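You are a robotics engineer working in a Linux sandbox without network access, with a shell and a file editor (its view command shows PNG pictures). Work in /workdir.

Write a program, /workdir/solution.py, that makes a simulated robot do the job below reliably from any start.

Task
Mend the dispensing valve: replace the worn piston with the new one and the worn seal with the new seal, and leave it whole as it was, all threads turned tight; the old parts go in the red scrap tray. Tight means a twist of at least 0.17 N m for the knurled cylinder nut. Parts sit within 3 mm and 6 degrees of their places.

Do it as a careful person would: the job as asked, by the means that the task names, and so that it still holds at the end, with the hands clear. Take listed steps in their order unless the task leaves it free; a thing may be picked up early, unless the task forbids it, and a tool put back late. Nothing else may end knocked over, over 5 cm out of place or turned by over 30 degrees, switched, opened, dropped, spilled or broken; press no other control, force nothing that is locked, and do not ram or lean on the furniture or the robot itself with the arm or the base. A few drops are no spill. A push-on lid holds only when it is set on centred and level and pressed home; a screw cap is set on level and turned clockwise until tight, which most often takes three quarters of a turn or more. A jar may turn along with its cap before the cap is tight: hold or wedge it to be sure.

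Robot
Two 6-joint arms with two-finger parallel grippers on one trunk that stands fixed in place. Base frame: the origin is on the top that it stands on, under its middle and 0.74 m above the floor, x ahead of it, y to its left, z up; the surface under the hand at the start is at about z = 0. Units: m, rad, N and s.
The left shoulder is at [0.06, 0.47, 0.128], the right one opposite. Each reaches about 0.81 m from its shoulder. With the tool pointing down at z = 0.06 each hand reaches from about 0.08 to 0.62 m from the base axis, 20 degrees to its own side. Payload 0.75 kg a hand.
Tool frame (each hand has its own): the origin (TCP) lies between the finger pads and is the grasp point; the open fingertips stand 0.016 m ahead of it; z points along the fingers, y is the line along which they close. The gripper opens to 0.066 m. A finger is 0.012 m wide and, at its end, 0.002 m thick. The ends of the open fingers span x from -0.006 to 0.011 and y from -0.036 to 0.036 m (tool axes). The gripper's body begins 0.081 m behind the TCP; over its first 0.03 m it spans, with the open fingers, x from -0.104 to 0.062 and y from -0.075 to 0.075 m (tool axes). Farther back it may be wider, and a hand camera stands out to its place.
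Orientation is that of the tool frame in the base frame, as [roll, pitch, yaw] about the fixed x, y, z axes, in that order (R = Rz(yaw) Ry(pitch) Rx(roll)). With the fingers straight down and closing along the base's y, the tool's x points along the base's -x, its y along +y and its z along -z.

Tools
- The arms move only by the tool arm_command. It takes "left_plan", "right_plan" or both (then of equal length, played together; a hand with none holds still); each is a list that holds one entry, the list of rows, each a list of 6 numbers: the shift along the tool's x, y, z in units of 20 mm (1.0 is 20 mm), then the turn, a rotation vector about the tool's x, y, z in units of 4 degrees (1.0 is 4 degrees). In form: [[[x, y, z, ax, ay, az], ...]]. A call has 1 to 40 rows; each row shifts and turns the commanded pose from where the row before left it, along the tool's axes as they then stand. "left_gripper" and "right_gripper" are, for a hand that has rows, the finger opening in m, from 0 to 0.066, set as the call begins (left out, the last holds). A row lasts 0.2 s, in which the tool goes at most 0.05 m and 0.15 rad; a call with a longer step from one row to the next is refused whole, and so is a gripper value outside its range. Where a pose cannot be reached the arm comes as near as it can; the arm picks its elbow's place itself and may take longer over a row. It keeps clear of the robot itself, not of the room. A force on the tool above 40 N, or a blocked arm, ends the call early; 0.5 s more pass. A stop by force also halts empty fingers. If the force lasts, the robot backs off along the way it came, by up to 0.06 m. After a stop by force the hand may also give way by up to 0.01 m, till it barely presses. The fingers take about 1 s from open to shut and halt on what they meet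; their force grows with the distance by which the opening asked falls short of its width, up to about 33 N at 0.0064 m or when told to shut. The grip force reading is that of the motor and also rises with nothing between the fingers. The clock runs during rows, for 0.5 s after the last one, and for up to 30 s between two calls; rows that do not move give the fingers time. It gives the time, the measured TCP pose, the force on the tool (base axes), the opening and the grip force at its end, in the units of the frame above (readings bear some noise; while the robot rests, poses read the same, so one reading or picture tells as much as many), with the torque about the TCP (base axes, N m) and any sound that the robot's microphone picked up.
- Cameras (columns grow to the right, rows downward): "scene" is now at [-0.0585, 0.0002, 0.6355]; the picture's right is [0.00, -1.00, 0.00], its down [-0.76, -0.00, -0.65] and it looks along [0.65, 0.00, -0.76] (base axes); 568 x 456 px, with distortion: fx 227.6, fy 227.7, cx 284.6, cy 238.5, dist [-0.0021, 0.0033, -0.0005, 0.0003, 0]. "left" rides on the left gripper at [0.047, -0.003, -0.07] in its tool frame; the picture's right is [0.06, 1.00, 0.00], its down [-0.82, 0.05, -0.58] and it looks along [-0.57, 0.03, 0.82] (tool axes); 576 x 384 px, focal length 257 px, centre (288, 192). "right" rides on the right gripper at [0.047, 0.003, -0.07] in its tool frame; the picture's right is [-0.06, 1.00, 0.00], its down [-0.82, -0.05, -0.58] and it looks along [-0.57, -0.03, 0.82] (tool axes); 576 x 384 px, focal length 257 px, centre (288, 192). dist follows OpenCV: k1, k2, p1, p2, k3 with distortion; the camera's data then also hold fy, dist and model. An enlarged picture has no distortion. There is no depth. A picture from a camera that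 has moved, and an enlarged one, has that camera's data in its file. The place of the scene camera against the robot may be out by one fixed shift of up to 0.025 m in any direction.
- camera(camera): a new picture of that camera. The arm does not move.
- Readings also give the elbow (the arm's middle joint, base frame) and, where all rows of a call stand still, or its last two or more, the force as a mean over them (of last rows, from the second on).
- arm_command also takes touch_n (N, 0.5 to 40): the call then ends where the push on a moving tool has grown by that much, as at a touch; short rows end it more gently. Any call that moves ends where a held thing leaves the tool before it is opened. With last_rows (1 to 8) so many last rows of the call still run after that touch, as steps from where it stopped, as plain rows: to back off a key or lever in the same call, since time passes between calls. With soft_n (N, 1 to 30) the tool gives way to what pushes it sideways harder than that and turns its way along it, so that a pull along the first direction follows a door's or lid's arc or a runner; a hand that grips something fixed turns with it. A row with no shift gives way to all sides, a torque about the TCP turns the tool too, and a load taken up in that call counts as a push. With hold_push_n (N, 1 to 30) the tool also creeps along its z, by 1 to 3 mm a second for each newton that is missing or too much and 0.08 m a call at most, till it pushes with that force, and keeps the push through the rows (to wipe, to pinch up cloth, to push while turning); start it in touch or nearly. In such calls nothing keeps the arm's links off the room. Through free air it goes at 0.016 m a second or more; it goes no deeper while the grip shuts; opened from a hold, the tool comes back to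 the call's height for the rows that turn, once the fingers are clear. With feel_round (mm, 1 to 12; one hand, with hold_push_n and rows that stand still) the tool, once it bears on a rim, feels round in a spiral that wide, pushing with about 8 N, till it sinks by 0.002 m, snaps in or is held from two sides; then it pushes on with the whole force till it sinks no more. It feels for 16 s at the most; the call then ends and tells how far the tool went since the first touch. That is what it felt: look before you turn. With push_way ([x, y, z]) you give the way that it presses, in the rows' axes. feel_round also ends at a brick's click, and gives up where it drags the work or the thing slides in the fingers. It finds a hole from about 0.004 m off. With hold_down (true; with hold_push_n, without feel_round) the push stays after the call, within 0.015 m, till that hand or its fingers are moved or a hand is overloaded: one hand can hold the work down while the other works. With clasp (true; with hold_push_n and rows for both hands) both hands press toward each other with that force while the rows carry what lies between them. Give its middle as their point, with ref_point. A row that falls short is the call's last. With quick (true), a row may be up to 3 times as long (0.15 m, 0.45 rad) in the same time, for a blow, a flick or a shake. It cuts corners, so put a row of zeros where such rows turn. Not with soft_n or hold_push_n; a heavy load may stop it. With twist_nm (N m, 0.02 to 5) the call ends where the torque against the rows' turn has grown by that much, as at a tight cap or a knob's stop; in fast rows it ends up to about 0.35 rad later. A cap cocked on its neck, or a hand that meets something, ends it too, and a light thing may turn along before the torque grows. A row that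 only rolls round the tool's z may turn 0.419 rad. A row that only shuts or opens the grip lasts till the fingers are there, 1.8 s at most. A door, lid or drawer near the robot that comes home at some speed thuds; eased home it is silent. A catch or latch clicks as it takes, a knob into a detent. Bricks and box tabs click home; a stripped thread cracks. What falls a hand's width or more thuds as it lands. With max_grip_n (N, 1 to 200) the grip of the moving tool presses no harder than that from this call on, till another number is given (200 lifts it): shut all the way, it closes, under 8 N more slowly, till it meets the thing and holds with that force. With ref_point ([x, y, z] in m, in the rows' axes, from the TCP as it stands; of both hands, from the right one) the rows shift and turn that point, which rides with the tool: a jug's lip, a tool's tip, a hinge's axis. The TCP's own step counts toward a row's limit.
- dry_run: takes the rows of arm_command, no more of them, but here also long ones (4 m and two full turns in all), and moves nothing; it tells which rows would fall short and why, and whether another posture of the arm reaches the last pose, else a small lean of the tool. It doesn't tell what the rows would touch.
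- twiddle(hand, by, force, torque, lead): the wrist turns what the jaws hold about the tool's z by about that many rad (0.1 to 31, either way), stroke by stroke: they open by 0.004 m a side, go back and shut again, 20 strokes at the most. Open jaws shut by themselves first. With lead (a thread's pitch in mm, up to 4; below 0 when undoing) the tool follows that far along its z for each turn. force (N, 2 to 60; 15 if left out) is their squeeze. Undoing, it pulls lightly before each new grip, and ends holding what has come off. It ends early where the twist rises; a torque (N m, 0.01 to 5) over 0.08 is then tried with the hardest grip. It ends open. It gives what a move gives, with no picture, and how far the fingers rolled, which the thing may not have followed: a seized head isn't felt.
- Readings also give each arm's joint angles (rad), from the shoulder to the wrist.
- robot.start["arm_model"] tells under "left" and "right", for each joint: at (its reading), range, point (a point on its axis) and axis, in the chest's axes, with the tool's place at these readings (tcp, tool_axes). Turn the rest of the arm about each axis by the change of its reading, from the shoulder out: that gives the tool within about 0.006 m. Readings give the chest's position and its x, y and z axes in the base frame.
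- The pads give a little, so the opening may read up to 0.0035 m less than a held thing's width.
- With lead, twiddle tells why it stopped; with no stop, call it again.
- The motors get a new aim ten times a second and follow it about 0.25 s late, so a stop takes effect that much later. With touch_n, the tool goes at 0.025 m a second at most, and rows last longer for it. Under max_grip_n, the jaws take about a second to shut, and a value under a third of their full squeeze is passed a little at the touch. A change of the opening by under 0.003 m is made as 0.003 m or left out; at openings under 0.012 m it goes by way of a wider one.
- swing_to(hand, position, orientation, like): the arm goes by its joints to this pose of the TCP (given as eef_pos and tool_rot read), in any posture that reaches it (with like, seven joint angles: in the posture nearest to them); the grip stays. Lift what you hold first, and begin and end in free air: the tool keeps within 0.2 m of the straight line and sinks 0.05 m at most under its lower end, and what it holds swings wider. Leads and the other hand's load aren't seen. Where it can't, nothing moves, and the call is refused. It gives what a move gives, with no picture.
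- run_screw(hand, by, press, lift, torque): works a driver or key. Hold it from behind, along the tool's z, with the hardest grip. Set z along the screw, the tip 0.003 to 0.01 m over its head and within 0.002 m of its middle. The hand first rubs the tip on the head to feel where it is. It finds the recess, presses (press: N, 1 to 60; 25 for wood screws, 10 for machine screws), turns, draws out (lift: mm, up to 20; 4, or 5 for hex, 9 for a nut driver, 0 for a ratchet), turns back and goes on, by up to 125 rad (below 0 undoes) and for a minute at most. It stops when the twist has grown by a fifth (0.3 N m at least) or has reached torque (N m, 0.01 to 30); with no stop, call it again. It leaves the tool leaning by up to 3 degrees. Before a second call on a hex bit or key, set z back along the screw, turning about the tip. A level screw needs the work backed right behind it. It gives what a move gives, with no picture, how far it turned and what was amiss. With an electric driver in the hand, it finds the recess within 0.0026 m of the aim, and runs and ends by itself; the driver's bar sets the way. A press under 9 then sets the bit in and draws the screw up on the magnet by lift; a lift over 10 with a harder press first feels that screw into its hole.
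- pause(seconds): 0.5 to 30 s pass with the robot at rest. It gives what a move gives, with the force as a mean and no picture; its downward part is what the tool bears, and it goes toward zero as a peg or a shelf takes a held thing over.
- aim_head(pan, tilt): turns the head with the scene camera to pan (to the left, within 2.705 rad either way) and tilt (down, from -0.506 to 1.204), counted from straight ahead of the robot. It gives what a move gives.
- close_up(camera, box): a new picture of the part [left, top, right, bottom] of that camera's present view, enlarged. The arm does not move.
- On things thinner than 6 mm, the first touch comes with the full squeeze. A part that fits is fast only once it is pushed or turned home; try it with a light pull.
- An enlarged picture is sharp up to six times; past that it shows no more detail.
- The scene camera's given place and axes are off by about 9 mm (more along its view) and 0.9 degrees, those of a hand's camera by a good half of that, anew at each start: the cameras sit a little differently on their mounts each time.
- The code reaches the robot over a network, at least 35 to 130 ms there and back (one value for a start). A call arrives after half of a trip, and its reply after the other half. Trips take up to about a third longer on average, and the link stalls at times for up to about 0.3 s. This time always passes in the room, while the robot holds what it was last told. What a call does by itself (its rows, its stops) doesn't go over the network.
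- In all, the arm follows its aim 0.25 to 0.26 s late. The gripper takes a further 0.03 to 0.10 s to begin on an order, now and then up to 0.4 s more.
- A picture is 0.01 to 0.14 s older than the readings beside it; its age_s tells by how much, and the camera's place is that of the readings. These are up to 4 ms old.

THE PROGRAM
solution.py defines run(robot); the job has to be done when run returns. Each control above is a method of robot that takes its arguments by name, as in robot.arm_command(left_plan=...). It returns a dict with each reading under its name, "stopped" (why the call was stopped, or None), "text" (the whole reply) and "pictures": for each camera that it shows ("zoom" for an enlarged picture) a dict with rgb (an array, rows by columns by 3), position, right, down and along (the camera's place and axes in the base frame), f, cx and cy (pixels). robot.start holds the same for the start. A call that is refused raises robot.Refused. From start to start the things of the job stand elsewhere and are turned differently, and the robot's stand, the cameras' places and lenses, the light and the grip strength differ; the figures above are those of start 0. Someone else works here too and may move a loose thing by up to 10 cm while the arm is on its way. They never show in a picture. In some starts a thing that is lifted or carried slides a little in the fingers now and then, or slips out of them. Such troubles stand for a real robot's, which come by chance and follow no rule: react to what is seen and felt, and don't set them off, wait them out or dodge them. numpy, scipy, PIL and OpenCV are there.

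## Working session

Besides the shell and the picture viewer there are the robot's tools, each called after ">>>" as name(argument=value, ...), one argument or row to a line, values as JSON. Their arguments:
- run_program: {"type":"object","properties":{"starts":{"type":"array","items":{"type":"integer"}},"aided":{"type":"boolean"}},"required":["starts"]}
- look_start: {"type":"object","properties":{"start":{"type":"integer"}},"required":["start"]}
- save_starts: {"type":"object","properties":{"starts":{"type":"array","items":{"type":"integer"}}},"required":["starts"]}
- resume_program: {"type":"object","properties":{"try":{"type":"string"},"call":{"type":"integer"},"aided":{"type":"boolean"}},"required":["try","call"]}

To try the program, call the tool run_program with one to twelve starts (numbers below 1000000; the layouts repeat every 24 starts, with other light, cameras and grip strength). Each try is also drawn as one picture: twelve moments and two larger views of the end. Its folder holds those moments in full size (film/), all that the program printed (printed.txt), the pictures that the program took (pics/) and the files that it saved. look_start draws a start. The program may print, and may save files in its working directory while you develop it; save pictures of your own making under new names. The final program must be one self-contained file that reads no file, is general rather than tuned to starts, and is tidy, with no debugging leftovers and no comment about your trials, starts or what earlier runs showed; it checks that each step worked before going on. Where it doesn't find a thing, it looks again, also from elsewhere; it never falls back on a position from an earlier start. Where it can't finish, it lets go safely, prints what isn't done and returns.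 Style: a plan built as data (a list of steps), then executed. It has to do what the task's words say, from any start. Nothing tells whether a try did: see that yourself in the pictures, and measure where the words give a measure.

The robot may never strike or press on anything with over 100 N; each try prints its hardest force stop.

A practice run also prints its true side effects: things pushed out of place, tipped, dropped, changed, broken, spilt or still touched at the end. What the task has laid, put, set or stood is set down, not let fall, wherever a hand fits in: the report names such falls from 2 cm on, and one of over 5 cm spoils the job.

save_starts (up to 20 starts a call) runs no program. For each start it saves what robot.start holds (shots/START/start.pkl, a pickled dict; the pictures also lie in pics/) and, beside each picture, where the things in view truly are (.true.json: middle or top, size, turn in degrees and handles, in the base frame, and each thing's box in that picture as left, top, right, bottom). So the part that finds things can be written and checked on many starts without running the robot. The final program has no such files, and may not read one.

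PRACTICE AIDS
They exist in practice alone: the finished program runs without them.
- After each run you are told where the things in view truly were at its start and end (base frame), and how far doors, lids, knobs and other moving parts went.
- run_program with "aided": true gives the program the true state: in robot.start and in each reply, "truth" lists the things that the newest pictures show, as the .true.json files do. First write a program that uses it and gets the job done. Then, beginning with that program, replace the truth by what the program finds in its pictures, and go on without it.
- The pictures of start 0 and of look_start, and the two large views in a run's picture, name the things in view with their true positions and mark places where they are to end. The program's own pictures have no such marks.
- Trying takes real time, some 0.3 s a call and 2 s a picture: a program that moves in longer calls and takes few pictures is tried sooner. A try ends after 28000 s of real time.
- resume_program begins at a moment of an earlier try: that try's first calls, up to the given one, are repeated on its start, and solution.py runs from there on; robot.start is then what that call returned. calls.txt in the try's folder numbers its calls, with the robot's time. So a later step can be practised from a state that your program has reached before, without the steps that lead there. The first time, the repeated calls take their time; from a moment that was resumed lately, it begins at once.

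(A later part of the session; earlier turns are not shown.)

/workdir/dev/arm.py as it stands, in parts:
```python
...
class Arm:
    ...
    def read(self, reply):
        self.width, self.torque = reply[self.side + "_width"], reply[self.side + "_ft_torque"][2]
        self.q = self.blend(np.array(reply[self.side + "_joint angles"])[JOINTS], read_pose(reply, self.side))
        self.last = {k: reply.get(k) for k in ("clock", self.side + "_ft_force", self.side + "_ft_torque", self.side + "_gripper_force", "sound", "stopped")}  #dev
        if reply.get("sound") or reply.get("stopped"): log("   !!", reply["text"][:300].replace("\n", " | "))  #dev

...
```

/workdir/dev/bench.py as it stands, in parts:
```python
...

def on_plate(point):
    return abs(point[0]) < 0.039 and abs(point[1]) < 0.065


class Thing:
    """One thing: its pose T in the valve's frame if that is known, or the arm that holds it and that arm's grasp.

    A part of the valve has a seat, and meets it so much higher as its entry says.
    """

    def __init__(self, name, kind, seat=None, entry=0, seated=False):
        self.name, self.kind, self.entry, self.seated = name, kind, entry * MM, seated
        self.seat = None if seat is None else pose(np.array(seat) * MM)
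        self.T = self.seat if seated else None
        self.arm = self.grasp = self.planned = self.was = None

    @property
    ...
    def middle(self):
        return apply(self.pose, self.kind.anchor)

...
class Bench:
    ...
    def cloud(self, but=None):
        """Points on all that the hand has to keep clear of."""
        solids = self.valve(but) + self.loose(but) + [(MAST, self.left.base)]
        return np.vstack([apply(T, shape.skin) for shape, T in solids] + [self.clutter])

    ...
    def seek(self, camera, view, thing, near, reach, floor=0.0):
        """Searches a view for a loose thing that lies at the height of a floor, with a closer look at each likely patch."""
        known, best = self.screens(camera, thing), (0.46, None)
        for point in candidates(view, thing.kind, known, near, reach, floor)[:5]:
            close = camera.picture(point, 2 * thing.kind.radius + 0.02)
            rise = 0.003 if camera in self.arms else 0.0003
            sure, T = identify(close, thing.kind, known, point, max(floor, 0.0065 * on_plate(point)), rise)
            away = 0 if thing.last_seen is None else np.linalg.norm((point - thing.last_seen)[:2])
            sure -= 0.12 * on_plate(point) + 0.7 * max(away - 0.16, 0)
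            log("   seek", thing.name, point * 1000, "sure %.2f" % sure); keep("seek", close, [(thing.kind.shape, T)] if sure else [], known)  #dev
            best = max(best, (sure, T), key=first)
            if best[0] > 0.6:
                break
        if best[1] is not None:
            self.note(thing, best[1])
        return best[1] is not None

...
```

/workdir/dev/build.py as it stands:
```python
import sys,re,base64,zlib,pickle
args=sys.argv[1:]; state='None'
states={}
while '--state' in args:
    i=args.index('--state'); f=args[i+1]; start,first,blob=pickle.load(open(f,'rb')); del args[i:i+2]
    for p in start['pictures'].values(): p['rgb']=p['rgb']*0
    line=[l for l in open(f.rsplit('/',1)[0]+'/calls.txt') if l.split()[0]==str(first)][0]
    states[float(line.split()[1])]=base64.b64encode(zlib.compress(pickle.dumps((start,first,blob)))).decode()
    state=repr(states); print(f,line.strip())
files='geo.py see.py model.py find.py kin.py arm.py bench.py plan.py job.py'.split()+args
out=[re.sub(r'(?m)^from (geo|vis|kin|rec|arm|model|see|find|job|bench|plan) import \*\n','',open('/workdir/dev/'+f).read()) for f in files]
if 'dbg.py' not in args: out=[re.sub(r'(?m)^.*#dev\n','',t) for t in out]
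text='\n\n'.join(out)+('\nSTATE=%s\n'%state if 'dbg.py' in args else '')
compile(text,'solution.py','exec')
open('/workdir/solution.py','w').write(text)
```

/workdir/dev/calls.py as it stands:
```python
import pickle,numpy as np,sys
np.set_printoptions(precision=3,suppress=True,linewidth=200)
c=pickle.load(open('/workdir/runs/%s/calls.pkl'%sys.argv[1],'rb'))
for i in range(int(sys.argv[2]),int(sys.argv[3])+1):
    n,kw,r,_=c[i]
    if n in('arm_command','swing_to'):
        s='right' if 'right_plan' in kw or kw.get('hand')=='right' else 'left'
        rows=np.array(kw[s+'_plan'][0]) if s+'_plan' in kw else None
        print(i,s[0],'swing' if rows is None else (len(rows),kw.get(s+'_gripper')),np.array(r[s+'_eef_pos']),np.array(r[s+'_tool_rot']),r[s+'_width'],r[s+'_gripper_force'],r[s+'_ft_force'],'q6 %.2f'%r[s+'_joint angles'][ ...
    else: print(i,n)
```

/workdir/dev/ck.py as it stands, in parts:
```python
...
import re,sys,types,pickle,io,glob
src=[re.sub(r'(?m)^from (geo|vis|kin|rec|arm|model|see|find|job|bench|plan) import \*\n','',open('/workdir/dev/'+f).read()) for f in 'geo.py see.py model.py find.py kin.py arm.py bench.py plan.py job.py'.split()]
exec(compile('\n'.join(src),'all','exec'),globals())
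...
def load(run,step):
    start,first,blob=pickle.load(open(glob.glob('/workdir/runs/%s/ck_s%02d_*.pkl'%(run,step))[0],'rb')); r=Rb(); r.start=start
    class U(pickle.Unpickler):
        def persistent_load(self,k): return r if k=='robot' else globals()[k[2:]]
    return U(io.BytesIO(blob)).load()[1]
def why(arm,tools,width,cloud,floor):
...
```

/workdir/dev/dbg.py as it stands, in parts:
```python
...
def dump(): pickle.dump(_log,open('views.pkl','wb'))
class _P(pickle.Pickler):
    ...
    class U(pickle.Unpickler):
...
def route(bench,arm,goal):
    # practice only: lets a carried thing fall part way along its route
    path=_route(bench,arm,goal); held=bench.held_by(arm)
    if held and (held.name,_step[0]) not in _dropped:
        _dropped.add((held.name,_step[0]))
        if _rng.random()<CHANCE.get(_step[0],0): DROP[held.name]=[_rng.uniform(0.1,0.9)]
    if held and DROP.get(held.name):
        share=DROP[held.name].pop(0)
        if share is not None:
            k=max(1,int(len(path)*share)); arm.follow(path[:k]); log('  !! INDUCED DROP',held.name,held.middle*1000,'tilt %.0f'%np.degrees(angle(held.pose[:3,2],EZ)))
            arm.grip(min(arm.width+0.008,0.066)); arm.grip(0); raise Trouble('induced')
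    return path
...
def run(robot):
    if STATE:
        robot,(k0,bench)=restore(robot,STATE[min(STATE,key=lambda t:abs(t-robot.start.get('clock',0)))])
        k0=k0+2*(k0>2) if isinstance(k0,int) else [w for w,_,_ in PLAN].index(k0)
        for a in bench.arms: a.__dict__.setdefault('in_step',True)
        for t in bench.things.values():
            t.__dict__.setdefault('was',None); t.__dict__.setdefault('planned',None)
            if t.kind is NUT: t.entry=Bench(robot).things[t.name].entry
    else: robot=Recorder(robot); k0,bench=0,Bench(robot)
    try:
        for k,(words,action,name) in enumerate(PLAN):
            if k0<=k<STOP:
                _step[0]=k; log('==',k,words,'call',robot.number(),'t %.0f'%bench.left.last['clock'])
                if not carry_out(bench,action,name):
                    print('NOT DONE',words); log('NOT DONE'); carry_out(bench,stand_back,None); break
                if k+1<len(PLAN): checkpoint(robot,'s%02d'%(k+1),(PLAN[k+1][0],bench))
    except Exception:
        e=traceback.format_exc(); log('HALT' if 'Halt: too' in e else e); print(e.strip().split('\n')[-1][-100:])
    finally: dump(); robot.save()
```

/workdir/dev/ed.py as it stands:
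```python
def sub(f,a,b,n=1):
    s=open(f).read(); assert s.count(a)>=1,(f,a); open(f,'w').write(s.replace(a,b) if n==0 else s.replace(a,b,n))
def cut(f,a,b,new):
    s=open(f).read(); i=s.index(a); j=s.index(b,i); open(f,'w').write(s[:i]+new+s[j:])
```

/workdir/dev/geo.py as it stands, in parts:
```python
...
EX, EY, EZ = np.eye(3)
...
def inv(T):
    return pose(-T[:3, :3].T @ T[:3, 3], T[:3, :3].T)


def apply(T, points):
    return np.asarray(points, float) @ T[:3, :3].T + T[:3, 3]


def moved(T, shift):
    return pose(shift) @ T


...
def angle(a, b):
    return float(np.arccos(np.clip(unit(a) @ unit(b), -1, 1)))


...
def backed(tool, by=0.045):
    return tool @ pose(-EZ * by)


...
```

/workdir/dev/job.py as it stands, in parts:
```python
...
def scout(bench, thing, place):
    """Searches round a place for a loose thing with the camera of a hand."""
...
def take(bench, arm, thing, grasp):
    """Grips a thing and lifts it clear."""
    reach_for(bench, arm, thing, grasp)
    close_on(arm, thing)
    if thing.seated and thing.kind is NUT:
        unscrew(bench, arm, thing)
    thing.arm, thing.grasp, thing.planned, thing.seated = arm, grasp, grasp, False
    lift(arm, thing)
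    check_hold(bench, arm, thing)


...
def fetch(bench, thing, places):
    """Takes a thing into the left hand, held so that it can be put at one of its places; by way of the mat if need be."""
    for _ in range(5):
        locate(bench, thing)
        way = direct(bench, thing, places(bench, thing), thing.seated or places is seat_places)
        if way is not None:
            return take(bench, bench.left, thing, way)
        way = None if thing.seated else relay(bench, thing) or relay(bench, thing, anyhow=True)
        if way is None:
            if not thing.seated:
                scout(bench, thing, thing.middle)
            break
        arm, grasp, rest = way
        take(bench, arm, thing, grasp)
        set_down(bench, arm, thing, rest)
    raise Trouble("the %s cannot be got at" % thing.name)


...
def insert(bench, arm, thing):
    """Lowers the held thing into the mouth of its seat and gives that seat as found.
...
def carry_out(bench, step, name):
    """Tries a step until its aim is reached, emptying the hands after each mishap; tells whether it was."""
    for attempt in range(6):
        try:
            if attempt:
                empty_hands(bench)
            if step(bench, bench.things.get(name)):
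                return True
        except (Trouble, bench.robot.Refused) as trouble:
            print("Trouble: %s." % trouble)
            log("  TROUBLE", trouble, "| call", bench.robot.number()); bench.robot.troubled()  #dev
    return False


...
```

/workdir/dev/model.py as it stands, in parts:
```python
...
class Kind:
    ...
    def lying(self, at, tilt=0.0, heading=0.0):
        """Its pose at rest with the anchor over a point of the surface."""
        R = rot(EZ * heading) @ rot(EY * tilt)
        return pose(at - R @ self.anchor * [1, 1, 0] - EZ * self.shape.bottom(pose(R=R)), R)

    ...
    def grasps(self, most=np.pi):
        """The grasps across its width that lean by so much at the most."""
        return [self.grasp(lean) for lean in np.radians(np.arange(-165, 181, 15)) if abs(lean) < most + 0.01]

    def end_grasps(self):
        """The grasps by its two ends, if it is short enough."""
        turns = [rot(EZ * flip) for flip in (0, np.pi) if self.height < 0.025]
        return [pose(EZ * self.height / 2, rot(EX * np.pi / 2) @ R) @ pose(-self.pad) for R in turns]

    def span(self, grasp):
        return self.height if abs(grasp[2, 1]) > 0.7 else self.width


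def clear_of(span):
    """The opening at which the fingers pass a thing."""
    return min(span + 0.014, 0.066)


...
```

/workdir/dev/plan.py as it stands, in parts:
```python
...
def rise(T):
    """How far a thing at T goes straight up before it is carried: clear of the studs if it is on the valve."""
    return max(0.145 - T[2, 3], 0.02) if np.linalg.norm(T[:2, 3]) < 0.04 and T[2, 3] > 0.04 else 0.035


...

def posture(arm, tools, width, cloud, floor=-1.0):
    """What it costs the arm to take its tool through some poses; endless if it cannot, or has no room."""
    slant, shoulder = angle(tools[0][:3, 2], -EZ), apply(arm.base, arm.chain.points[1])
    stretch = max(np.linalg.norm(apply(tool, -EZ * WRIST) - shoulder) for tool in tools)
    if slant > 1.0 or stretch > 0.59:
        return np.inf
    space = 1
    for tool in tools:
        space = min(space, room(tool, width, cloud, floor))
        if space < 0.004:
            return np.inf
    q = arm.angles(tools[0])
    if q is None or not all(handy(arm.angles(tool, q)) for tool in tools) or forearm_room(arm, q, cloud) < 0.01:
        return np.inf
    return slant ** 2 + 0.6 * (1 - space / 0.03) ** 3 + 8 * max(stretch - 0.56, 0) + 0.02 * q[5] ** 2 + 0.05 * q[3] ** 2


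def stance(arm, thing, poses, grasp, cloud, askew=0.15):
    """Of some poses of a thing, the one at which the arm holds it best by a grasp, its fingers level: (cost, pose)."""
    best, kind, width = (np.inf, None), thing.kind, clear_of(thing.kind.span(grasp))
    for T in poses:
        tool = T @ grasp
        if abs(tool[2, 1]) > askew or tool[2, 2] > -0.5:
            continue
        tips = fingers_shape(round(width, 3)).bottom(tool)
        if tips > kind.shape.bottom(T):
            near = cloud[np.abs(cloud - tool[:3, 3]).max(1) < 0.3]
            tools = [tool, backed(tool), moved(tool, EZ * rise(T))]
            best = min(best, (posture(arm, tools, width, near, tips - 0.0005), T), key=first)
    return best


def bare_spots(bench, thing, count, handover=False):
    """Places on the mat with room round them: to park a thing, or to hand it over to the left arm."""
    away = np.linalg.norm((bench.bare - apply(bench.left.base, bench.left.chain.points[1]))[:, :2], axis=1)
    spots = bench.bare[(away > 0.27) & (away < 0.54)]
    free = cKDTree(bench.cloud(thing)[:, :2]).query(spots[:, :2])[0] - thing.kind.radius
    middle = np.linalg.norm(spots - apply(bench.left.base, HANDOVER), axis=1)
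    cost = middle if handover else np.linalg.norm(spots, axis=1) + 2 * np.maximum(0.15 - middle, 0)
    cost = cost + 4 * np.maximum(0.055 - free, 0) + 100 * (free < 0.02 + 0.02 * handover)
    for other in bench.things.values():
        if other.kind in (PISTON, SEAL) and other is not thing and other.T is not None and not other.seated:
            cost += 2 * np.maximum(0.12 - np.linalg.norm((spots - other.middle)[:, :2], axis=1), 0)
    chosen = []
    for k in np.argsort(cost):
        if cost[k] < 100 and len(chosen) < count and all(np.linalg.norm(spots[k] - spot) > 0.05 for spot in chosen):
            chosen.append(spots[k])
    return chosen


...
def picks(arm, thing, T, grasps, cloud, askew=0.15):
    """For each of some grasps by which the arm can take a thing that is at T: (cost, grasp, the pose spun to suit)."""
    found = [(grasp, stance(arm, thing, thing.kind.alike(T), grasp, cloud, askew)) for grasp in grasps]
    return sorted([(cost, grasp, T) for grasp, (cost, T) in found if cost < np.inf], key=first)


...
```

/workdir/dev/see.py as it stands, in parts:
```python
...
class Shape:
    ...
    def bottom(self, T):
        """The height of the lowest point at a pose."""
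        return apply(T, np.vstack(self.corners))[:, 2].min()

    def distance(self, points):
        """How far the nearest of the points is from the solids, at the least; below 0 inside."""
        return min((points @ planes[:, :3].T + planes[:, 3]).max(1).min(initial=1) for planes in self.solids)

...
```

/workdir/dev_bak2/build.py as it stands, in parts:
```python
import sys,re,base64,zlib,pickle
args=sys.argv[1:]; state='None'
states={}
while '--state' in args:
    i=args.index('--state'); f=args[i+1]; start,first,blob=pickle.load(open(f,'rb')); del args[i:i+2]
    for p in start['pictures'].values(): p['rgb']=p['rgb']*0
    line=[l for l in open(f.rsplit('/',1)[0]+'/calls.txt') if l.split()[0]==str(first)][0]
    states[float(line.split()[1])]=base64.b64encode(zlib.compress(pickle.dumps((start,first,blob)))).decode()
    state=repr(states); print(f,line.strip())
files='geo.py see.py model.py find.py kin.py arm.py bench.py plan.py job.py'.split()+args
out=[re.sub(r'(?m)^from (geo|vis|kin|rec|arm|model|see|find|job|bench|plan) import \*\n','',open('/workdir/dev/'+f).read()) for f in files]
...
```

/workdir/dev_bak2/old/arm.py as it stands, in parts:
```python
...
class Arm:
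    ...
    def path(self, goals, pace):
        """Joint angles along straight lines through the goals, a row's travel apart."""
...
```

```bash
cd /workdir/dev && nproc && cat > t30.py <<'E'
"""share of dropped poses that no grasp reaches"""
import sys,ck
from ck import *
def sample(b,th,rng):
    k=th.kind; cloud=b.cloud(th); cloud=cloud[cloud[:,2]<0.06]
    def gapto(T): return k.shape.distance(apply(inv(T),cloud[np.abs(cloud-T[:3,3]).max(1)<0.1]))
    while 1:
        at=np.r_[rng.normal(0,0.09,2)+[-0.02,0.03],0]; tilt=rng.choice(k.tilts); h=rng.uniform(0,6.28)
        fl=0.0065*on_plate(at)
        T=k.lying(at+EZ*fl,tilt,h)
        if fl or np.linalg.norm(at)>0.28 or np.all(np.abs(apply(inv(b.things['tray'].T),at))[:2]<[.07,.055]) or gapto(T)<0.0005: continue
        way=np.array([-np.sin(h),np.cos(h),0])
        for _ in range(int(rng.uniform(0,40 if abs(tilt-np.pi/2)<0.1 else 10))):
            if gapto(moved(T,way*0.002))<0.0005: break
            T=moved(T,way*0.002)
        return T,gapto(T)
def reachable(b,th):
    k=th.kind; cloud=b.cloud(th)
    if picks(b.left,th,th.T,k.grasps(),cloud): return True
    return any(picks(a,th,th.T,k.grasps()+k.end_grasps(),cloud,0.5) for a in b.arms)
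def job(a):
    run,step,name,seed=a
    b=load(run,step); th=b.things[name]; th.seated=False; th.arm=None; rng=np.random.default_rng(seed); out=[]
    for _ in range(12):
        th.T,g=sample(b,th,rng); out.append((name,run,step,th.T,g,reachable(b,th)))
    return out
if __name__=='__main__':
    from multiprocessing import Pool
    jobs=[(run,step,name,i*7+j) for i,run in enumerate(('037_start96','037_start101','037_start105','037_start119','037_start116','037_start99'))
          for j,(step,name) in enumerate(((12,'spring'),(14,'right nut'),(10,'new seal'),(11,'new piston')))]
    R=sum(Pool(4).map(job,jobs),[]); pickle.dump(R,open('t30.pkl','wb'))
    for n in ('spring','right nut','new seal','new piston'):
        r=[x for x in R if x[0]==n]; print(n,len(r),'unreachable',[(int(np.degrees(angle(x[3][:3,2],EZ))+.5),int(x[4]*1000)) for x in r if not x[5]])
E
time OMP_NUM_THREADS=1 python3 t30.py
```

```text
2
spring 72 unreachable [(90, 1), (90, 1), (90, 33), (90, 0), (90, 0), (90, 1), (90, 0)]
right nut 72 unreachable [(0, 31), (90, 21), (0, 33), (0, 26), (180, 13), (0, 7)]
new seal 72 unreachable [(90, 0), (0, 25), (180, 6), (0, 45), (90, 0), (90, 30), (0, 13)]
new piston 72 unreachable [(136, 2), (136, 5), (136, 13), (90, 3), (180, 8), (90, 1)]
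real	1m9.822s
user	2m14.368s
sys	0m0.162s
```

```bash
cd /workdir/dev && cat > t31.py <<'E'
from t30 import *
import ck
R=[x for x in pickle.load(open('t30.pkl','rb')) if not x[5]]
src=open('plan.py').read()
def variant(**r):
    s=src[src.index('def posture'):src.index('def bare_spots')]
    for a,b in r.values(): assert a in s; s=s.replace(a,b)
    exec(s,ck.__dict__)
V=dict(room=('space < 0.004','space < 0.0005'),open=('clear_of(thing.kind.span(grasp))','thing.kind.span(grasp)+0.008'),back=('[tool, backed(tool), moved(tool, EZ * rise(T))]','[tool, backed(tool)]'),reach=('slant > 1.0 or stretch > 0.59','slant > 1.2 or stretch > 0.605'),tips=('tips > kind.shape.bottom(T)','tips > kind.shape.bottom(T)-0.001'))
rows=[]
for name,run,step,T,g,_ in R:
    b=load(run,step); th=b.things[name]; th.seated=False; th.T=T; line=''
    for keys in (['room'],['open'],['back'],['reach'],['tips'],['room','open'],list(V)):
        variant(**{k:V[k] for k in keys}); line+='x' if reachable(b,th) else '.'
    print(name,run[9:],'tilt %.0f gap %.0f'%(np.degrees(angle(T[:3,2],EZ)),g*1000),np.round(th.middle[:2]*1000),'base',np.round(apply(inv(b.left.base),th.middle)[:2]*1000),line)
E
OMP_NUM_THREADS=1 python3 t31.py
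```

```text
spring 96 tilt 90 gap 1 [ 11. -77.] base [302. -27.] x....xx
new seal 96 tilt 90 gap 1 [55. 62.] base [346. 112.] x....xx
new piston 96 tilt 136 gap 2 [-242.   92.] base [ 49. 144.] .......
right nut 101 tilt 0 gap 32 [114. -32.] base [400.  10.] .......
right nut 101 tilt 90 gap 22 [116. -35.] base [403.   7.] .......
right nut 101 tilt 0 gap 34 [205. 103.] base [494. 144.] .......
new seal 101 tilt 0 gap 25 [198.  33.] base [486.  74.] .......
new piston 101 tilt 136 gap 6 [131.  54.] base [419.  95.] .......
spring 105 tilt 90 gap 2 [53. -3.] base [305.  95.] x....xx
spring 105 tilt 90 gap 34 [227.   2.] base [479. 100.] .......
spring 105 tilt 90 gap 1 [-115.   63.] base [137. 161.] x....xx
new seal 105 tilt 180 gap 7 [ 73. -87.] base [325.  11.] x....xx
spring 119 tilt 90 gap 1 [ 7. 79.] base [255. 184.] ......x
right nut 119 tilt 0 gap 27 [122. -12.] base [372.  94.] .......
right nut 119 tilt 180 gap 13 [137. -11.] base [386.  96.] .......
new seal 119 tilt 0 gap 46 [227. -55.] base [476.  54.] .......
new seal 119 tilt 90 gap 1 [-53.  47.] base [195. 152.] xx..xxx
new seal 119 tilt 90 gap 31 [208.  22.] base [456. 131.] .......
new piston 119 tilt 136 gap 13 [102.  51.] base [349. 158.] .....xx
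new piston 119 tilt 90 gap 4 [23. 81.] base [271. 186.] .....xx
new piston 119 tilt 180 gap 9 [134.  60.] base [381. 167.] x....xx
spring 116 tilt 90 gap 1 [-10. 194.] base [295. 250.] .......
right nut 116 tilt 0 gap 8 [-57.  34.] base [250.  90.] x....xx
spring 99 tilt 90 gap 1 [ -7. -78.] base [295. -27.] .....xx
new seal 99 tilt 0 gap 14 [43. 99.] base [344. 150.] x....xx
new piston 99 tilt 90 gap 1 [167.  33.] base [468.  84.] x....xx
```

```bash
cd /workdir/dev && python3 - <<'E'
from ed import *
sub('plan.py','def posture(arm, tools, width, cloud, floor=-1.0):','def posture(arm, tools, width, cloud, floor=-1.0, margin=MARGIN):')
sub('plan.py','if space < 0.004:','if space < margin:')
sub('plan.py','posture(arm, tools, width, near, tips - 0.0005)','posture(arm, tools, width, near, tips - 0.0005, thing.margin)')
sub('bench.py','''def on_plate(point):''','''MARGIN = 0.004


def on_plate(point):''')
sub('bench.py','''    A part of the valve has a seat, and meets it so much higher as its entry says.
''','''    A part of the valve has a seat, and meets it so much higher as its entry says. Margin is the least room that a hand
    must have to take it.
''')
sub('bench.py','''        self.T = self.seat if seated else None
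''','''        self.T, self.margin = self.seat if seated else None, MARGIN
''')
sub('job.py','''            if not thing.seated:
                scout(bench, thing, thing.middle)
            break''','''            if not thing.seated:
                scout(bench, thing, thing.middle)
            thing.margin /= 3
            break''')
sub('job.py','''    thing.arm, thing.grasp, thing.planned, thing.seated = arm, grasp, grasp, False
''','''    thing.arm, thing.grasp, thing.planned, thing.seated, thing.margin = arm, grasp, grasp, False, MARGIN
''')
sub('dbg.py',"t.__dict__.setdefault('was',None)","t.__dict__.setdefault('was',None); t.__dict__.setdefault('margin',MARGIN)")
sub('ck.py',"    return U(io.BytesIO(blob)).load()[1]","    b=U(io.BytesIO(blob)).load()[1]\n    for t in b.things.values(): t.__dict__.setdefault('was',None); t.__dict__.setdefault('margin',MARGIN)\n    return b")
sub('job.py','for attempt in range(6):','for attempt in range(8):')
E
cat > drops.py <<'E'
TROUBLES=24
CHANCE={4:0.35,5:0.35,6:0.3,7:0.6,8:0.5,9:0.5,10:0.4,11:0.4,12:0.6,13:0.3,14:0.4,15:0.4}
E
python3 - <<'E'
import sys; sys.path.insert(0,'/workdir/dev')
from ed import *
sub('/workdir/dev/dbg.py',"DROP[held.name]=[_rng.uniform(0.1,0.9)]","DROP[held.name]=[_rng.uniform(*{6:(0.45,0.9),13:(0.1,0.55)}.get(_step[0],(0.1,0.9)))]")
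E
python3 build.py dbg.py drops.py; cp -r /workdir/dev /workdir/dev_bak3
```

```text
(no output)
```

>>> run_program(
  starts=[125,126,127,128,129,130],
)

```text
start 125: the program ran to its end; ended at 162 s after 101 calls; force stops 0; side effects: none; picture: runs/039_start125/film.png
truly, at the start (base frame, m): new seal middle [0.195, 0.091, 0.011], turned 108.0 degrees; new piston middle [0.481, -0.107, 0.029], turned -14.0 degrees; blue air cylinder middle [0.3, 0.05, 0.098], turned -90.0 degrees; knurled cylinder nut middle [0.3, 0.079, 0.131], turned -90.0 degrees; knurled cylinder nut middle [0.3, 0.021, 0.131], turned -90.0 degrees; scrap top [0.3, 0.315, 0.004], turned -90.0 degrees; red scrap tray middle [0.3, 0.315, 0.014], turned -90.0 degrees; black valve coil middle [0.251, -0.385, 0.016], turned -90.0 degrees; blue valve coil middle [0.343, -0.385, 0.016], turned -90.0 degrees; manifold bar middle [0.272, -0.6, 0.035], turned -90.0 degrees; knurled coil nut middle [0.435, -0.466, 0.007], turned -90.0 degrees; blue valve coil middle [0.251, -0.323, 0.016], turned -90.0 degrees; black valve coil middle [0.343, -0.323, 0.016], turned -90.0 degrees; knurled coil nut middle [0.435, -0.408, 0.007], turned -90.0 degrees; knurled coil nut middle [0.435, -0.35, 0.007], turned -90.0 degrees; valve leaflet middle [0.55, 0.152, 0.133], turned -90.0 degrees
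truly, at the end (base frame, m): new seal middle [0.195, 0.091, 0.011], turned 108.0 degrees; new piston middle [0.481, -0.107, 0.029], turned -14.0 degrees; blue air cylinder middle [0.3, 0.05, 0.098], turned -90.0 degrees; knurled cylinder nut middle [0.308, 0.126, 0.009], turned 148.0 degrees; knurled cylinder nut middle [0.3, 0.021, 0.131], turned -90.0 degrees; scrap top [0.3, 0.315, 0.004], turned -90.0 degrees; red scrap tray middle [0.3, 0.315, 0.014], turned -90.0 degrees; valve leaflet middle [0.55, 0.152, 0.133], turned -90.0 degrees; piston holder middle [0.4, -0.085, 0.019], turned -90.0 degrees; black valve coil middle [0.251, -0.385, 0.016], turned -90.0 degrees; blue valve coil middle [0.343, -0.385, 0.016], turned -90.0 degrees; manifold bar middle [0.272, -0.6, 0.035], turned -90.0 degrees; blue valve coil middle [0.251, -0.323, 0.016], turned -90.0 degrees; knurled coil nut middle [0.435, -0.466, 0.007], turned -90.0 degrees; black valve coil middle [0.343, -0.323, 0.016], turned -90.0 degrees; knurled coil nut middle [0.435, -0.408, 0.007], turned -90.0 degrees
Trouble: induced.
TypeError: 'NoneType' object is not subscriptable

start 126: the program ran to its end; ended at 352 s after 210 calls; force stops 0; side effects: none; picture: runs/039_start126/film.png
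truly, at the start (base frame, m): new seal middle [0.412, 0.054, 0.011], turned 123.0 degrees; new piston middle [0.179, -0.05, 0.017], turned 34.0 degrees; blue air cylinder middle [0.3, 0.05, 0.098], turned -90.0 degrees; knurled cylinder nut middle [0.3, 0.079, 0.131], turned -90.0 degrees; knurled cylinder nut middle [0.3, 0.021, 0.131], turned -90.0 degrees; scrap top [0.3, 0.315, 0.004], turned -90.0 degrees; red scrap tray middle [0.3, 0.315, 0.014], turned -90.0 degrees; piston holder middle [0.4, -0.085, 0.019], turned -90.0 degrees; valve leaflet middle [0.566, 0.016, 0.133], turned -97.0 degrees; blue valve coil middle [0.251, -0.323, 0.016], turned -90.0 degrees; black valve coil middle [0.343, -0.323, 0.016], turned -90.0 degrees; black valve coil middle [0.251, -0.385, 0.016], turned -90.0 degrees; knurled coil nut middle [0.435, -0.35, 0.007], turned -90.0 degrees; blue valve coil middle [0.343, -0.385, 0.016], turned -90.0 degrees
truly, at the end (base frame, m): new seal middle [0.412, 0.054, 0.011], turned 123.0 degrees; new piston middle [0.179, -0.05, 0.017], turned 34.0 degrees; yellow return spring middle [0.301, 0.05, 0.108], turned -91.0 degrees; blue air cylinder middle [0.06, 0.178, 0.024], turned -121.0 degrees; knurled cylinder nut middle [0.201, 0.149, 0.007], turned 14.0 degrees; knurled cylinder nut middle [0.383, 0.168, 0.007], turned -2.0 degrees; worn piston middle [0.3, 0.05, 0.079], turned -90.0 degrees; scrap top [0.3, 0.315, 0.004], turned -90.0 degrees; piston holder middle [0.4, -0.085, 0.019], turned -90.0 degrees; valve leaflet middle [0.566, 0.016, 0.133], turned -97.0 degrees; black valve coil middle [0.251, -0.385, 0.016], turned -90.0 degrees; red scrap tray middle [0.3, 0.315, 0.014], turned -90.0 degrees; blue valve coil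 middle [0.343, -0.385, 0.016], turned -90.0 degrees; manifold bar middle [0.272, -0.6, 0.035], turned -90.0 degrees; blue valve coil middle [0.251, -0.323, 0.016], turned -90.0 degrees; knurled coil nut middle [0.435, -0.466, 0.007], turned -90.0 degrees
Trouble: induced.
TypeError: 'NoneType' object is not subscriptable

start 127: the program ran to its end; ended at 437 s after 251 calls; force stops 0; side effects: dv old piston was dropped, not set down; picture: runs/039_start127/film.png
truly, at the start (base frame, m): new seal middle [0.25, -0.181, 0.011], turned -167.0 degrees; new piston middle [0.189, 0.026, 0.029], turned -89.0 degrees; blue air cylinder middle [0.3, 0.05, 0.098], turned -90.0 degrees; knurled cylinder nut middle [0.3, 0.079, 0.131], turned -90.0 degrees; knurled cylinder nut middle [0.3, 0.021, 0.131], turned -90.0 degrees; scrap top [0.3, 0.315, 0.004], turned -90.0 degrees; piston holder middle [0.4, -0.085, 0.019], turned -90.0 degrees; red scrap tray middle [0.3, 0.315, 0.014], turned -90.0 degrees; valve leaflet middle [0.606, 0.126, 0.133], turned -93.0 degrees; blue valve coil middle [0.252, -0.323, 0.016], turned -90.0 degrees; black valve coil middle [0.344, -0.323, 0.016], turned -90.0 degrees; black valve coil middle [0.252, -0.385, 0.016], turned -90.0 degrees; blue valve coil middle [0.344, -0.385, 0.016], turned -90.0 degrees; knurled coil nut middle [0.435, -0.35, 0.007], turned -90.0 degrees
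truly, at the end (base frame, m): new seal middle [0.25, -0.181, 0.011], turned -167.0 degrees; new piston middle [0.189, 0.026, 0.029], turned -89.0 degrees; yellow return spring middle [0.299, 0.191, 0.01], turned -75.0 degrees; blue air cylinder middle [0.1, 0.15, 0.026], turned -89.0 degrees; knurled cylinder nut middle [0.202, 0.151, 0.007], turned 166.0 degrees; knurled cylinder nut middle [0.381, 0.169, 0.007], turned -122.0 degrees; worn piston middle [0.485, 0.144, 0.017], turned -133.0 degrees; worn seal middle [0.3, 0.05, 0.073], turned -90.0 degrees; scrap top [0.3, 0.315, 0.004], turned -90.0 degrees; red scrap tray middle [0.3, 0.315, 0.014], turned -90.0 degrees; valve leaflet middle [0.606, 0.125, 0.133], turned -93.0 degrees; black valve coil middle [0.252, -0.385, 0.016], turned -90.0 degrees; blue valve coil middle [0.344, -0.385, 0.016], turned -90.0 degrees; manifold bar middle [0.272, -0.6, 0.035], turned -90.0 degrees; blue valve coil middle [0.252, -0.323, 0.016], turned -90.0 degrees; knurled coil nut middle [0.435, -0.466, 0.007], turned -90.0 degrees
Trouble: induced.
Trouble: the worn piston is not where it was.
TypeError: 'NoneType' object is not subscriptable

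start 128: the program ran to its end; ended at 421 s after 252 calls; force stops 0; side effects: dv old piston was dropped, not set down; picture: runs/039_start128/film.png
truly, at the start (base frame, m): new seal middle [0.268, -0.01, 0.011], turned -147.0 degrees; new piston middle [0.205, -0.001, 0.029], turned -176.0 degrees; blue air cylinder middle [0.25, 0.1, 0.098], turned -90.0 degrees; knurled cylinder nut middle [0.25, 0.129, 0.131], turned -90.0 degrees; knurled cylinder nut middle [0.25, 0.071, 0.131], turned -90.0 degrees; scrap top [0.25, 0.365, 0.004], turned -90.0 degrees; red scrap tray middle [0.25, 0.365, 0.014], turned -90.0 degrees; manifold bar middle [0.222, -0.55, 0.035], turned -90.0 degrees; knurled coil nut middle [0.385, -0.416, 0.007], turned -90.0 degrees; blue valve coil middle [0.293, -0.335, 0.016], turned -90.0 degrees; valve leaflet middle [0.53, 0.159, 0.133], turned -80.0 degrees; knurled coil nut middle [0.385, -0.358, 0.007], turned -90.0 degrees; black valve coil middle [0.201, -0.335, 0.016], turned -90.0 degrees; valve island leaflet middle [0.559, -0.55, 0.133], turned -90.0 degrees; black valve coil middle [0.293, -0.273, 0.016], turned -90.0 degrees; knurled coil nut middle [0.385, -0.3, 0.007], turned -90.0 degrees
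truly, at the end (base frame, m): 
Trouble: induced.
Trouble: induced.
Trouble: the spring is not where it was.
Trouble: induced.
Trouble: the left arm was stopped: stopped in row 11 (left hand): the held thing left the tool; the commanded pose is now the measured one.
TypeError: 'NoneType' object is not subscriptable

start 129: the program ran to its end; ended at 161 s after 101 calls; force stops 0; side effects: none; picture: runs/039_start129/film.png
truly, at the start (base frame, m): new seal middle [0.222, 0.202, 0.011], turned 42.0 degrees; new piston middle [0.275, 0.013, 0.024], turned 100.0 degrees; blue air cylinder middle [0.25, 0.1, 0.098], turned -90.0 degrees; knurled cylinder nut middle [0.25, 0.129, 0.131], turned -90.0 degrees; knurled cylinder nut middle [0.25, 0.071, 0.131], turned -90.0 degrees; scrap top [0.25, 0.365, 0.004], turned -90.0 degrees; red scrap tray middle [0.25, 0.365, 0.014], turned -90.0 degrees; manifold bar middle [0.222, -0.55, 0.035], turned -90.0 degrees; knurled coil nut middle [0.385, -0.416, 0.007], turned -90.0 degrees; blue valve coil middle [0.293, -0.335, 0.016], turned -90.0 degrees; knurled coil nut middle [0.385, -0.358, 0.007], turned -90.0 degrees; black valve coil middle [0.201, -0.335, 0.016], turned -90.0 degrees; valve island leaflet middle [0.559, -0.55, 0.133], turned -90.0 degrees; black valve coil middle [0.293, -0.273, 0.016], turned -90.0 degrees; knurled coil nut middle [0.385, -0.3, 0.007], turned -90.0 degrees; blue valve coil middle [0.201, -0.273, 0.016], turned -90.0 degrees
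truly, at the end (base frame, m): new seal middle [0.222, 0.202, 0.011], turned 42.0 degrees; new piston middle [0.275, 0.013, 0.024], turned 100.0 degrees; blue air cylinder middle [0.25, 0.1, 0.098], turned -90.0 degrees; knurled cylinder nut middle [0.285, -0.022, 0.011], turned -18.0 degrees; knurled cylinder nut middle [0.25, 0.071, 0.131], turned -90.0 degrees; scrap top [0.25, 0.365, 0.004], turned -90.0 degrees; piston holder middle [0.35, -0.035, 0.019], turned -90.0 degrees; red scrap tray middle [0.25, 0.365, 0.014], turned -90.0 degrees; manifold bar middle [0.222, -0.55, 0.035], turned -90.0 degrees; valve leaflet middle [0.518, 0.099, 0.133], turned -84.0 degrees; knurled coil nut middle [0.385, -0.416, 0.007], turned -90.0 degrees; blue valve coil middle [0.293, -0.335, 0.016], turned -90.0 degrees; knurled coil nut middle [0.385, -0.358, 0.007], turned -90.0 degrees; black valve coil middle [0.201, -0.335, 0.016], turned -90.0 degrees; valve island leaflet middle [0.559, -0.55, 0.133], turned -90.0 degrees; black valve coil middle [0.293, -0.273, 0.016], turned -90.0 degrees
Trouble: induced.
TypeError: 'NoneType' object is not subscriptable

start 130: the program ran to its end; ended at 454 s after 267 calls; force stops 0; side effects: none; picture: runs/039_start130/film.png
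truly, at the start (base frame, m): new seal middle [0.408, 0.033, 0.011], turned 159.0 degrees; new piston middle [0.302, -0.093, 0.029], turned 128.0 degrees; blue air cylinder middle [0.3, 0.05, 0.098], turned -90.0 degrees; knurled cylinder nut middle [0.3, 0.079, 0.131], turned -90.0 degrees; knurled cylinder nut middle [0.3, 0.021, 0.131], turned -90.0 degrees; scrap top [0.3, 0.315, 0.004], turned -90.0 degrees; red scrap tray middle [0.3, 0.315, 0.014], turned -90.0 degrees; black valve coil middle [0.251, -0.385, 0.016], turned -90.0 degrees; blue valve coil middle [0.343, -0.385, 0.016], turned -90.0 degrees; manifold bar middle [0.272, -0.6, 0.035], turned -90.0 degrees; knurled coil nut middle [0.435, -0.466, 0.007], turned -90.0 degrees; blue valve coil middle [0.251, -0.323, 0.016], turned -90.0 degrees; black valve coil middle [0.343, -0.323, 0.016], turned -90.0 degrees; knurled coil nut middle [0.435, -0.408, 0.007], turned -90.0 degrees; knurled coil nut middle [0.435, -0.35, 0.007], turned -90.0 degrees; valve leaflet middle [0.594, 0.06, 0.133], turned -94.0 degrees
truly, at the end (base frame, m): new seal middle [0.408, 0.033, 0.011], turned 159.0 degrees; new piston middle [0.302, -0.093, 0.029], turned 128.0 degrees; yellow return spring middle [0.3, 0.192, 0.01], turned -75.0 degrees; blue air cylinder middle [0.099, 0.131, 0.026], turned -90.0 degrees; knurled cylinder nut middle [0.201, 0.149, 0.007], turned 15.0 degrees; knurled cylinder nut middle [0.381, 0.168, 0.007], turned 0.0 degrees; worn piston middle [0.318, 0.266, 0.029], turned -41.0 degrees; worn seal middle [0.298, 0.314, 0.015], turned -60.0 degrees; scrap top [0.3, 0.309, 0.004], turned -92.0 degrees; red scrap tray middle [0.3, 0.309, 0.014], turned -92.0 degrees; valve leaflet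 middle [0.594, 0.06, 0.133], turned -94.0 degrees; black valve coil middle [0.251, -0.385, 0.016], turned -90.0 degrees; blue valve coil middle [0.343, -0.385, 0.016], turned -90.0 degrees; manifold bar middle [0.272, -0.6, 0.035], turned -90.0 degrees; blue valve coil middle [0.251, -0.323, 0.016], turned -90.0 degrees; knurled coil nut middle [0.435, -0.466, 0.007], turned -90.0 degrees
Trouble: induced.
TypeError: 'NoneType' object is not subscriptable
```

```bash
cd /workdir/dev && tail -12 ../runs/039_start125/log.txt | cut -c1-140;  tail -8 ../runs/039_start130/log.txt | cut -c1-140
```

```text
                                               ~~~~^^^^^^^^^^^^^^^^^^^^
  File "solution.py", line 1987, in draw
    p,w=view.outline(shape,T,[t for j,t in enumerate(things) if j!=i]+list(others),spacing)
        ~~~~~~~~~~~~^^^^^^^^^^^^^^^^^^^^^^^^^^^^^^^^^^^^^^^^^^^^^^^^^^^^^^^^^^^^^^^^^^^^^^^
  File "solution.py", line 257, in outline
    eye = apply(inv(T), self.T[:3, 3])
                ~~~^^^
  File "solution.py", line 41, in inv
    return pose(-T[:3, :3].T @ T[:3, 3], T[:3, :3].T)
                 ~^^^^^^^^
TypeError: 'NoneType' object is not subscriptable

  File "solution.py", line 257, in outline
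    eye = apply(inv(T), self.T[:3, 3])
                ~~~^^^
  File "solution.py", line 41, in inv
    return pose(-T[:3, :3].T @ T[:3, 3], T[:3, :3].T)
                 ~^^^^^^^^
TypeError: 'NoneType' object is not subscriptable
```

```bash
cd /workdir/dev && sed -i 's/keep("seek", close, \[(thing.kind.shape, T)\] if sure else \[\], known)/keep("seek", close, [(thing.kind.shape, T)] if T is not None else [], known)/' bench.py && grep -c 'if T is not None else \[\]' bench.py && python3 build.py dbg.py drops.py; grep -h "measure left nut\|stroke" ../runs/039_start125/log.txt | cut -c1-70 | sed 's/  */ /g' | head -12; python3 calls.py 039_start125 49 60 | cut -c1-110
```

```text
1
 measure left nut share 0.90 n 317 [-0.07 0.17 0.39 16.94 2.81 0
 measure left nut share 0.90 n 315 [-0.13 0. -0.2 -0.65 1.34 -0
 measure left nut share 0.90 n 315 [-0.29 0.09 -0.14 -1.78 1.81 -0
 measure left nut share 0.94 n 315 [-0.16 0.04 -0.21 -2.04 0.67 -0
 measure left nut share 0.91 n 317 [ 0.08 -0.03 -0.19 -2.4 0.31 -0
 measure left nut share 0.93 n 315 [-0.23 0.27 -0.03 -0.86 -0.29 -0
 measure left nut share 0.90 n 317 [-0.18 -0. 0.11 -4.24 0.27 -0
 measure left nut share 0.93 n 318 [-0.15 0.12 0.23 -2.6 -1.22 0
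 stroke: height 7.0 pulled 8.8
 measure left nut share 0.97 n 231 [ 0.14 -0.67 -0.84 -6.71 18.58 -0
49 l (4, 0.0) [0.301 0.075 0.139] [3.061 0.    2.037] 0.0205 26.3 [1.3, -1.2, 0.6] q6 -0.04 
50 l (4, None) [0.3   0.075 0.139] [3.084 0.056 2.827] 0.0205 26.1 [-0.1, 2.1, 0.5] q6 0.76 
51 l (4, None) [0.301 0.074 0.139] [-3.14   0.079 -2.658] 0.0205 25.8 [-1.0, 1.0, 0.1] q6 1.55 
52 l (4, None) [0.301 0.073 0.139] [-3.08   0.051 -1.854] 0.0205 26.1 [3.4, -6.8, 3.8] q6 2.36 
53 l (3, None) [0.301 0.073 0.139] [-3.065  0.016 -1.37 ] 0.0205 25.6 [4.5, -7.8, 3.8] q6 2.84 
54 l (4, 0.038599999999999995) [0.301 0.073 0.139] [-3.065  0.016 -1.372] 0.0384 0.0 [-0.5, 0.7, -1.7] q6 2.84
55 l (16, None) [0.302 0.073 0.139] [-3.068 -0.035 -0.771] 0.0384 0.1 [2.1, -5.0, 1.3] q6 -2.84 
56 close_up
57 l (6, None) [0.302 0.073 0.14 ] [-3.066 -0.04  -0.777] 0.0384 0.1 [2.7, -4.5, 0.0] q6 -2.85 
58 l (6, None) [0.302 0.074 0.141] [-3.068 -0.038 -0.773] 0.0384 0.1 [-1.9, 3.3, -2.7] q6 -2.84 
59 l (4, 0.0) [0.302 0.074 0.141] [-3.068 -0.038 -0.773] 0.0208 25.8 [0.3, -1.3, -0.7] q6 -2.84 
60 l (16, None) [0.301 0.074 0.142] [-3.061  0.009 -1.367] 0.0208 26.3 [2.7, -6.0, 3.1] q6 2.84 
```

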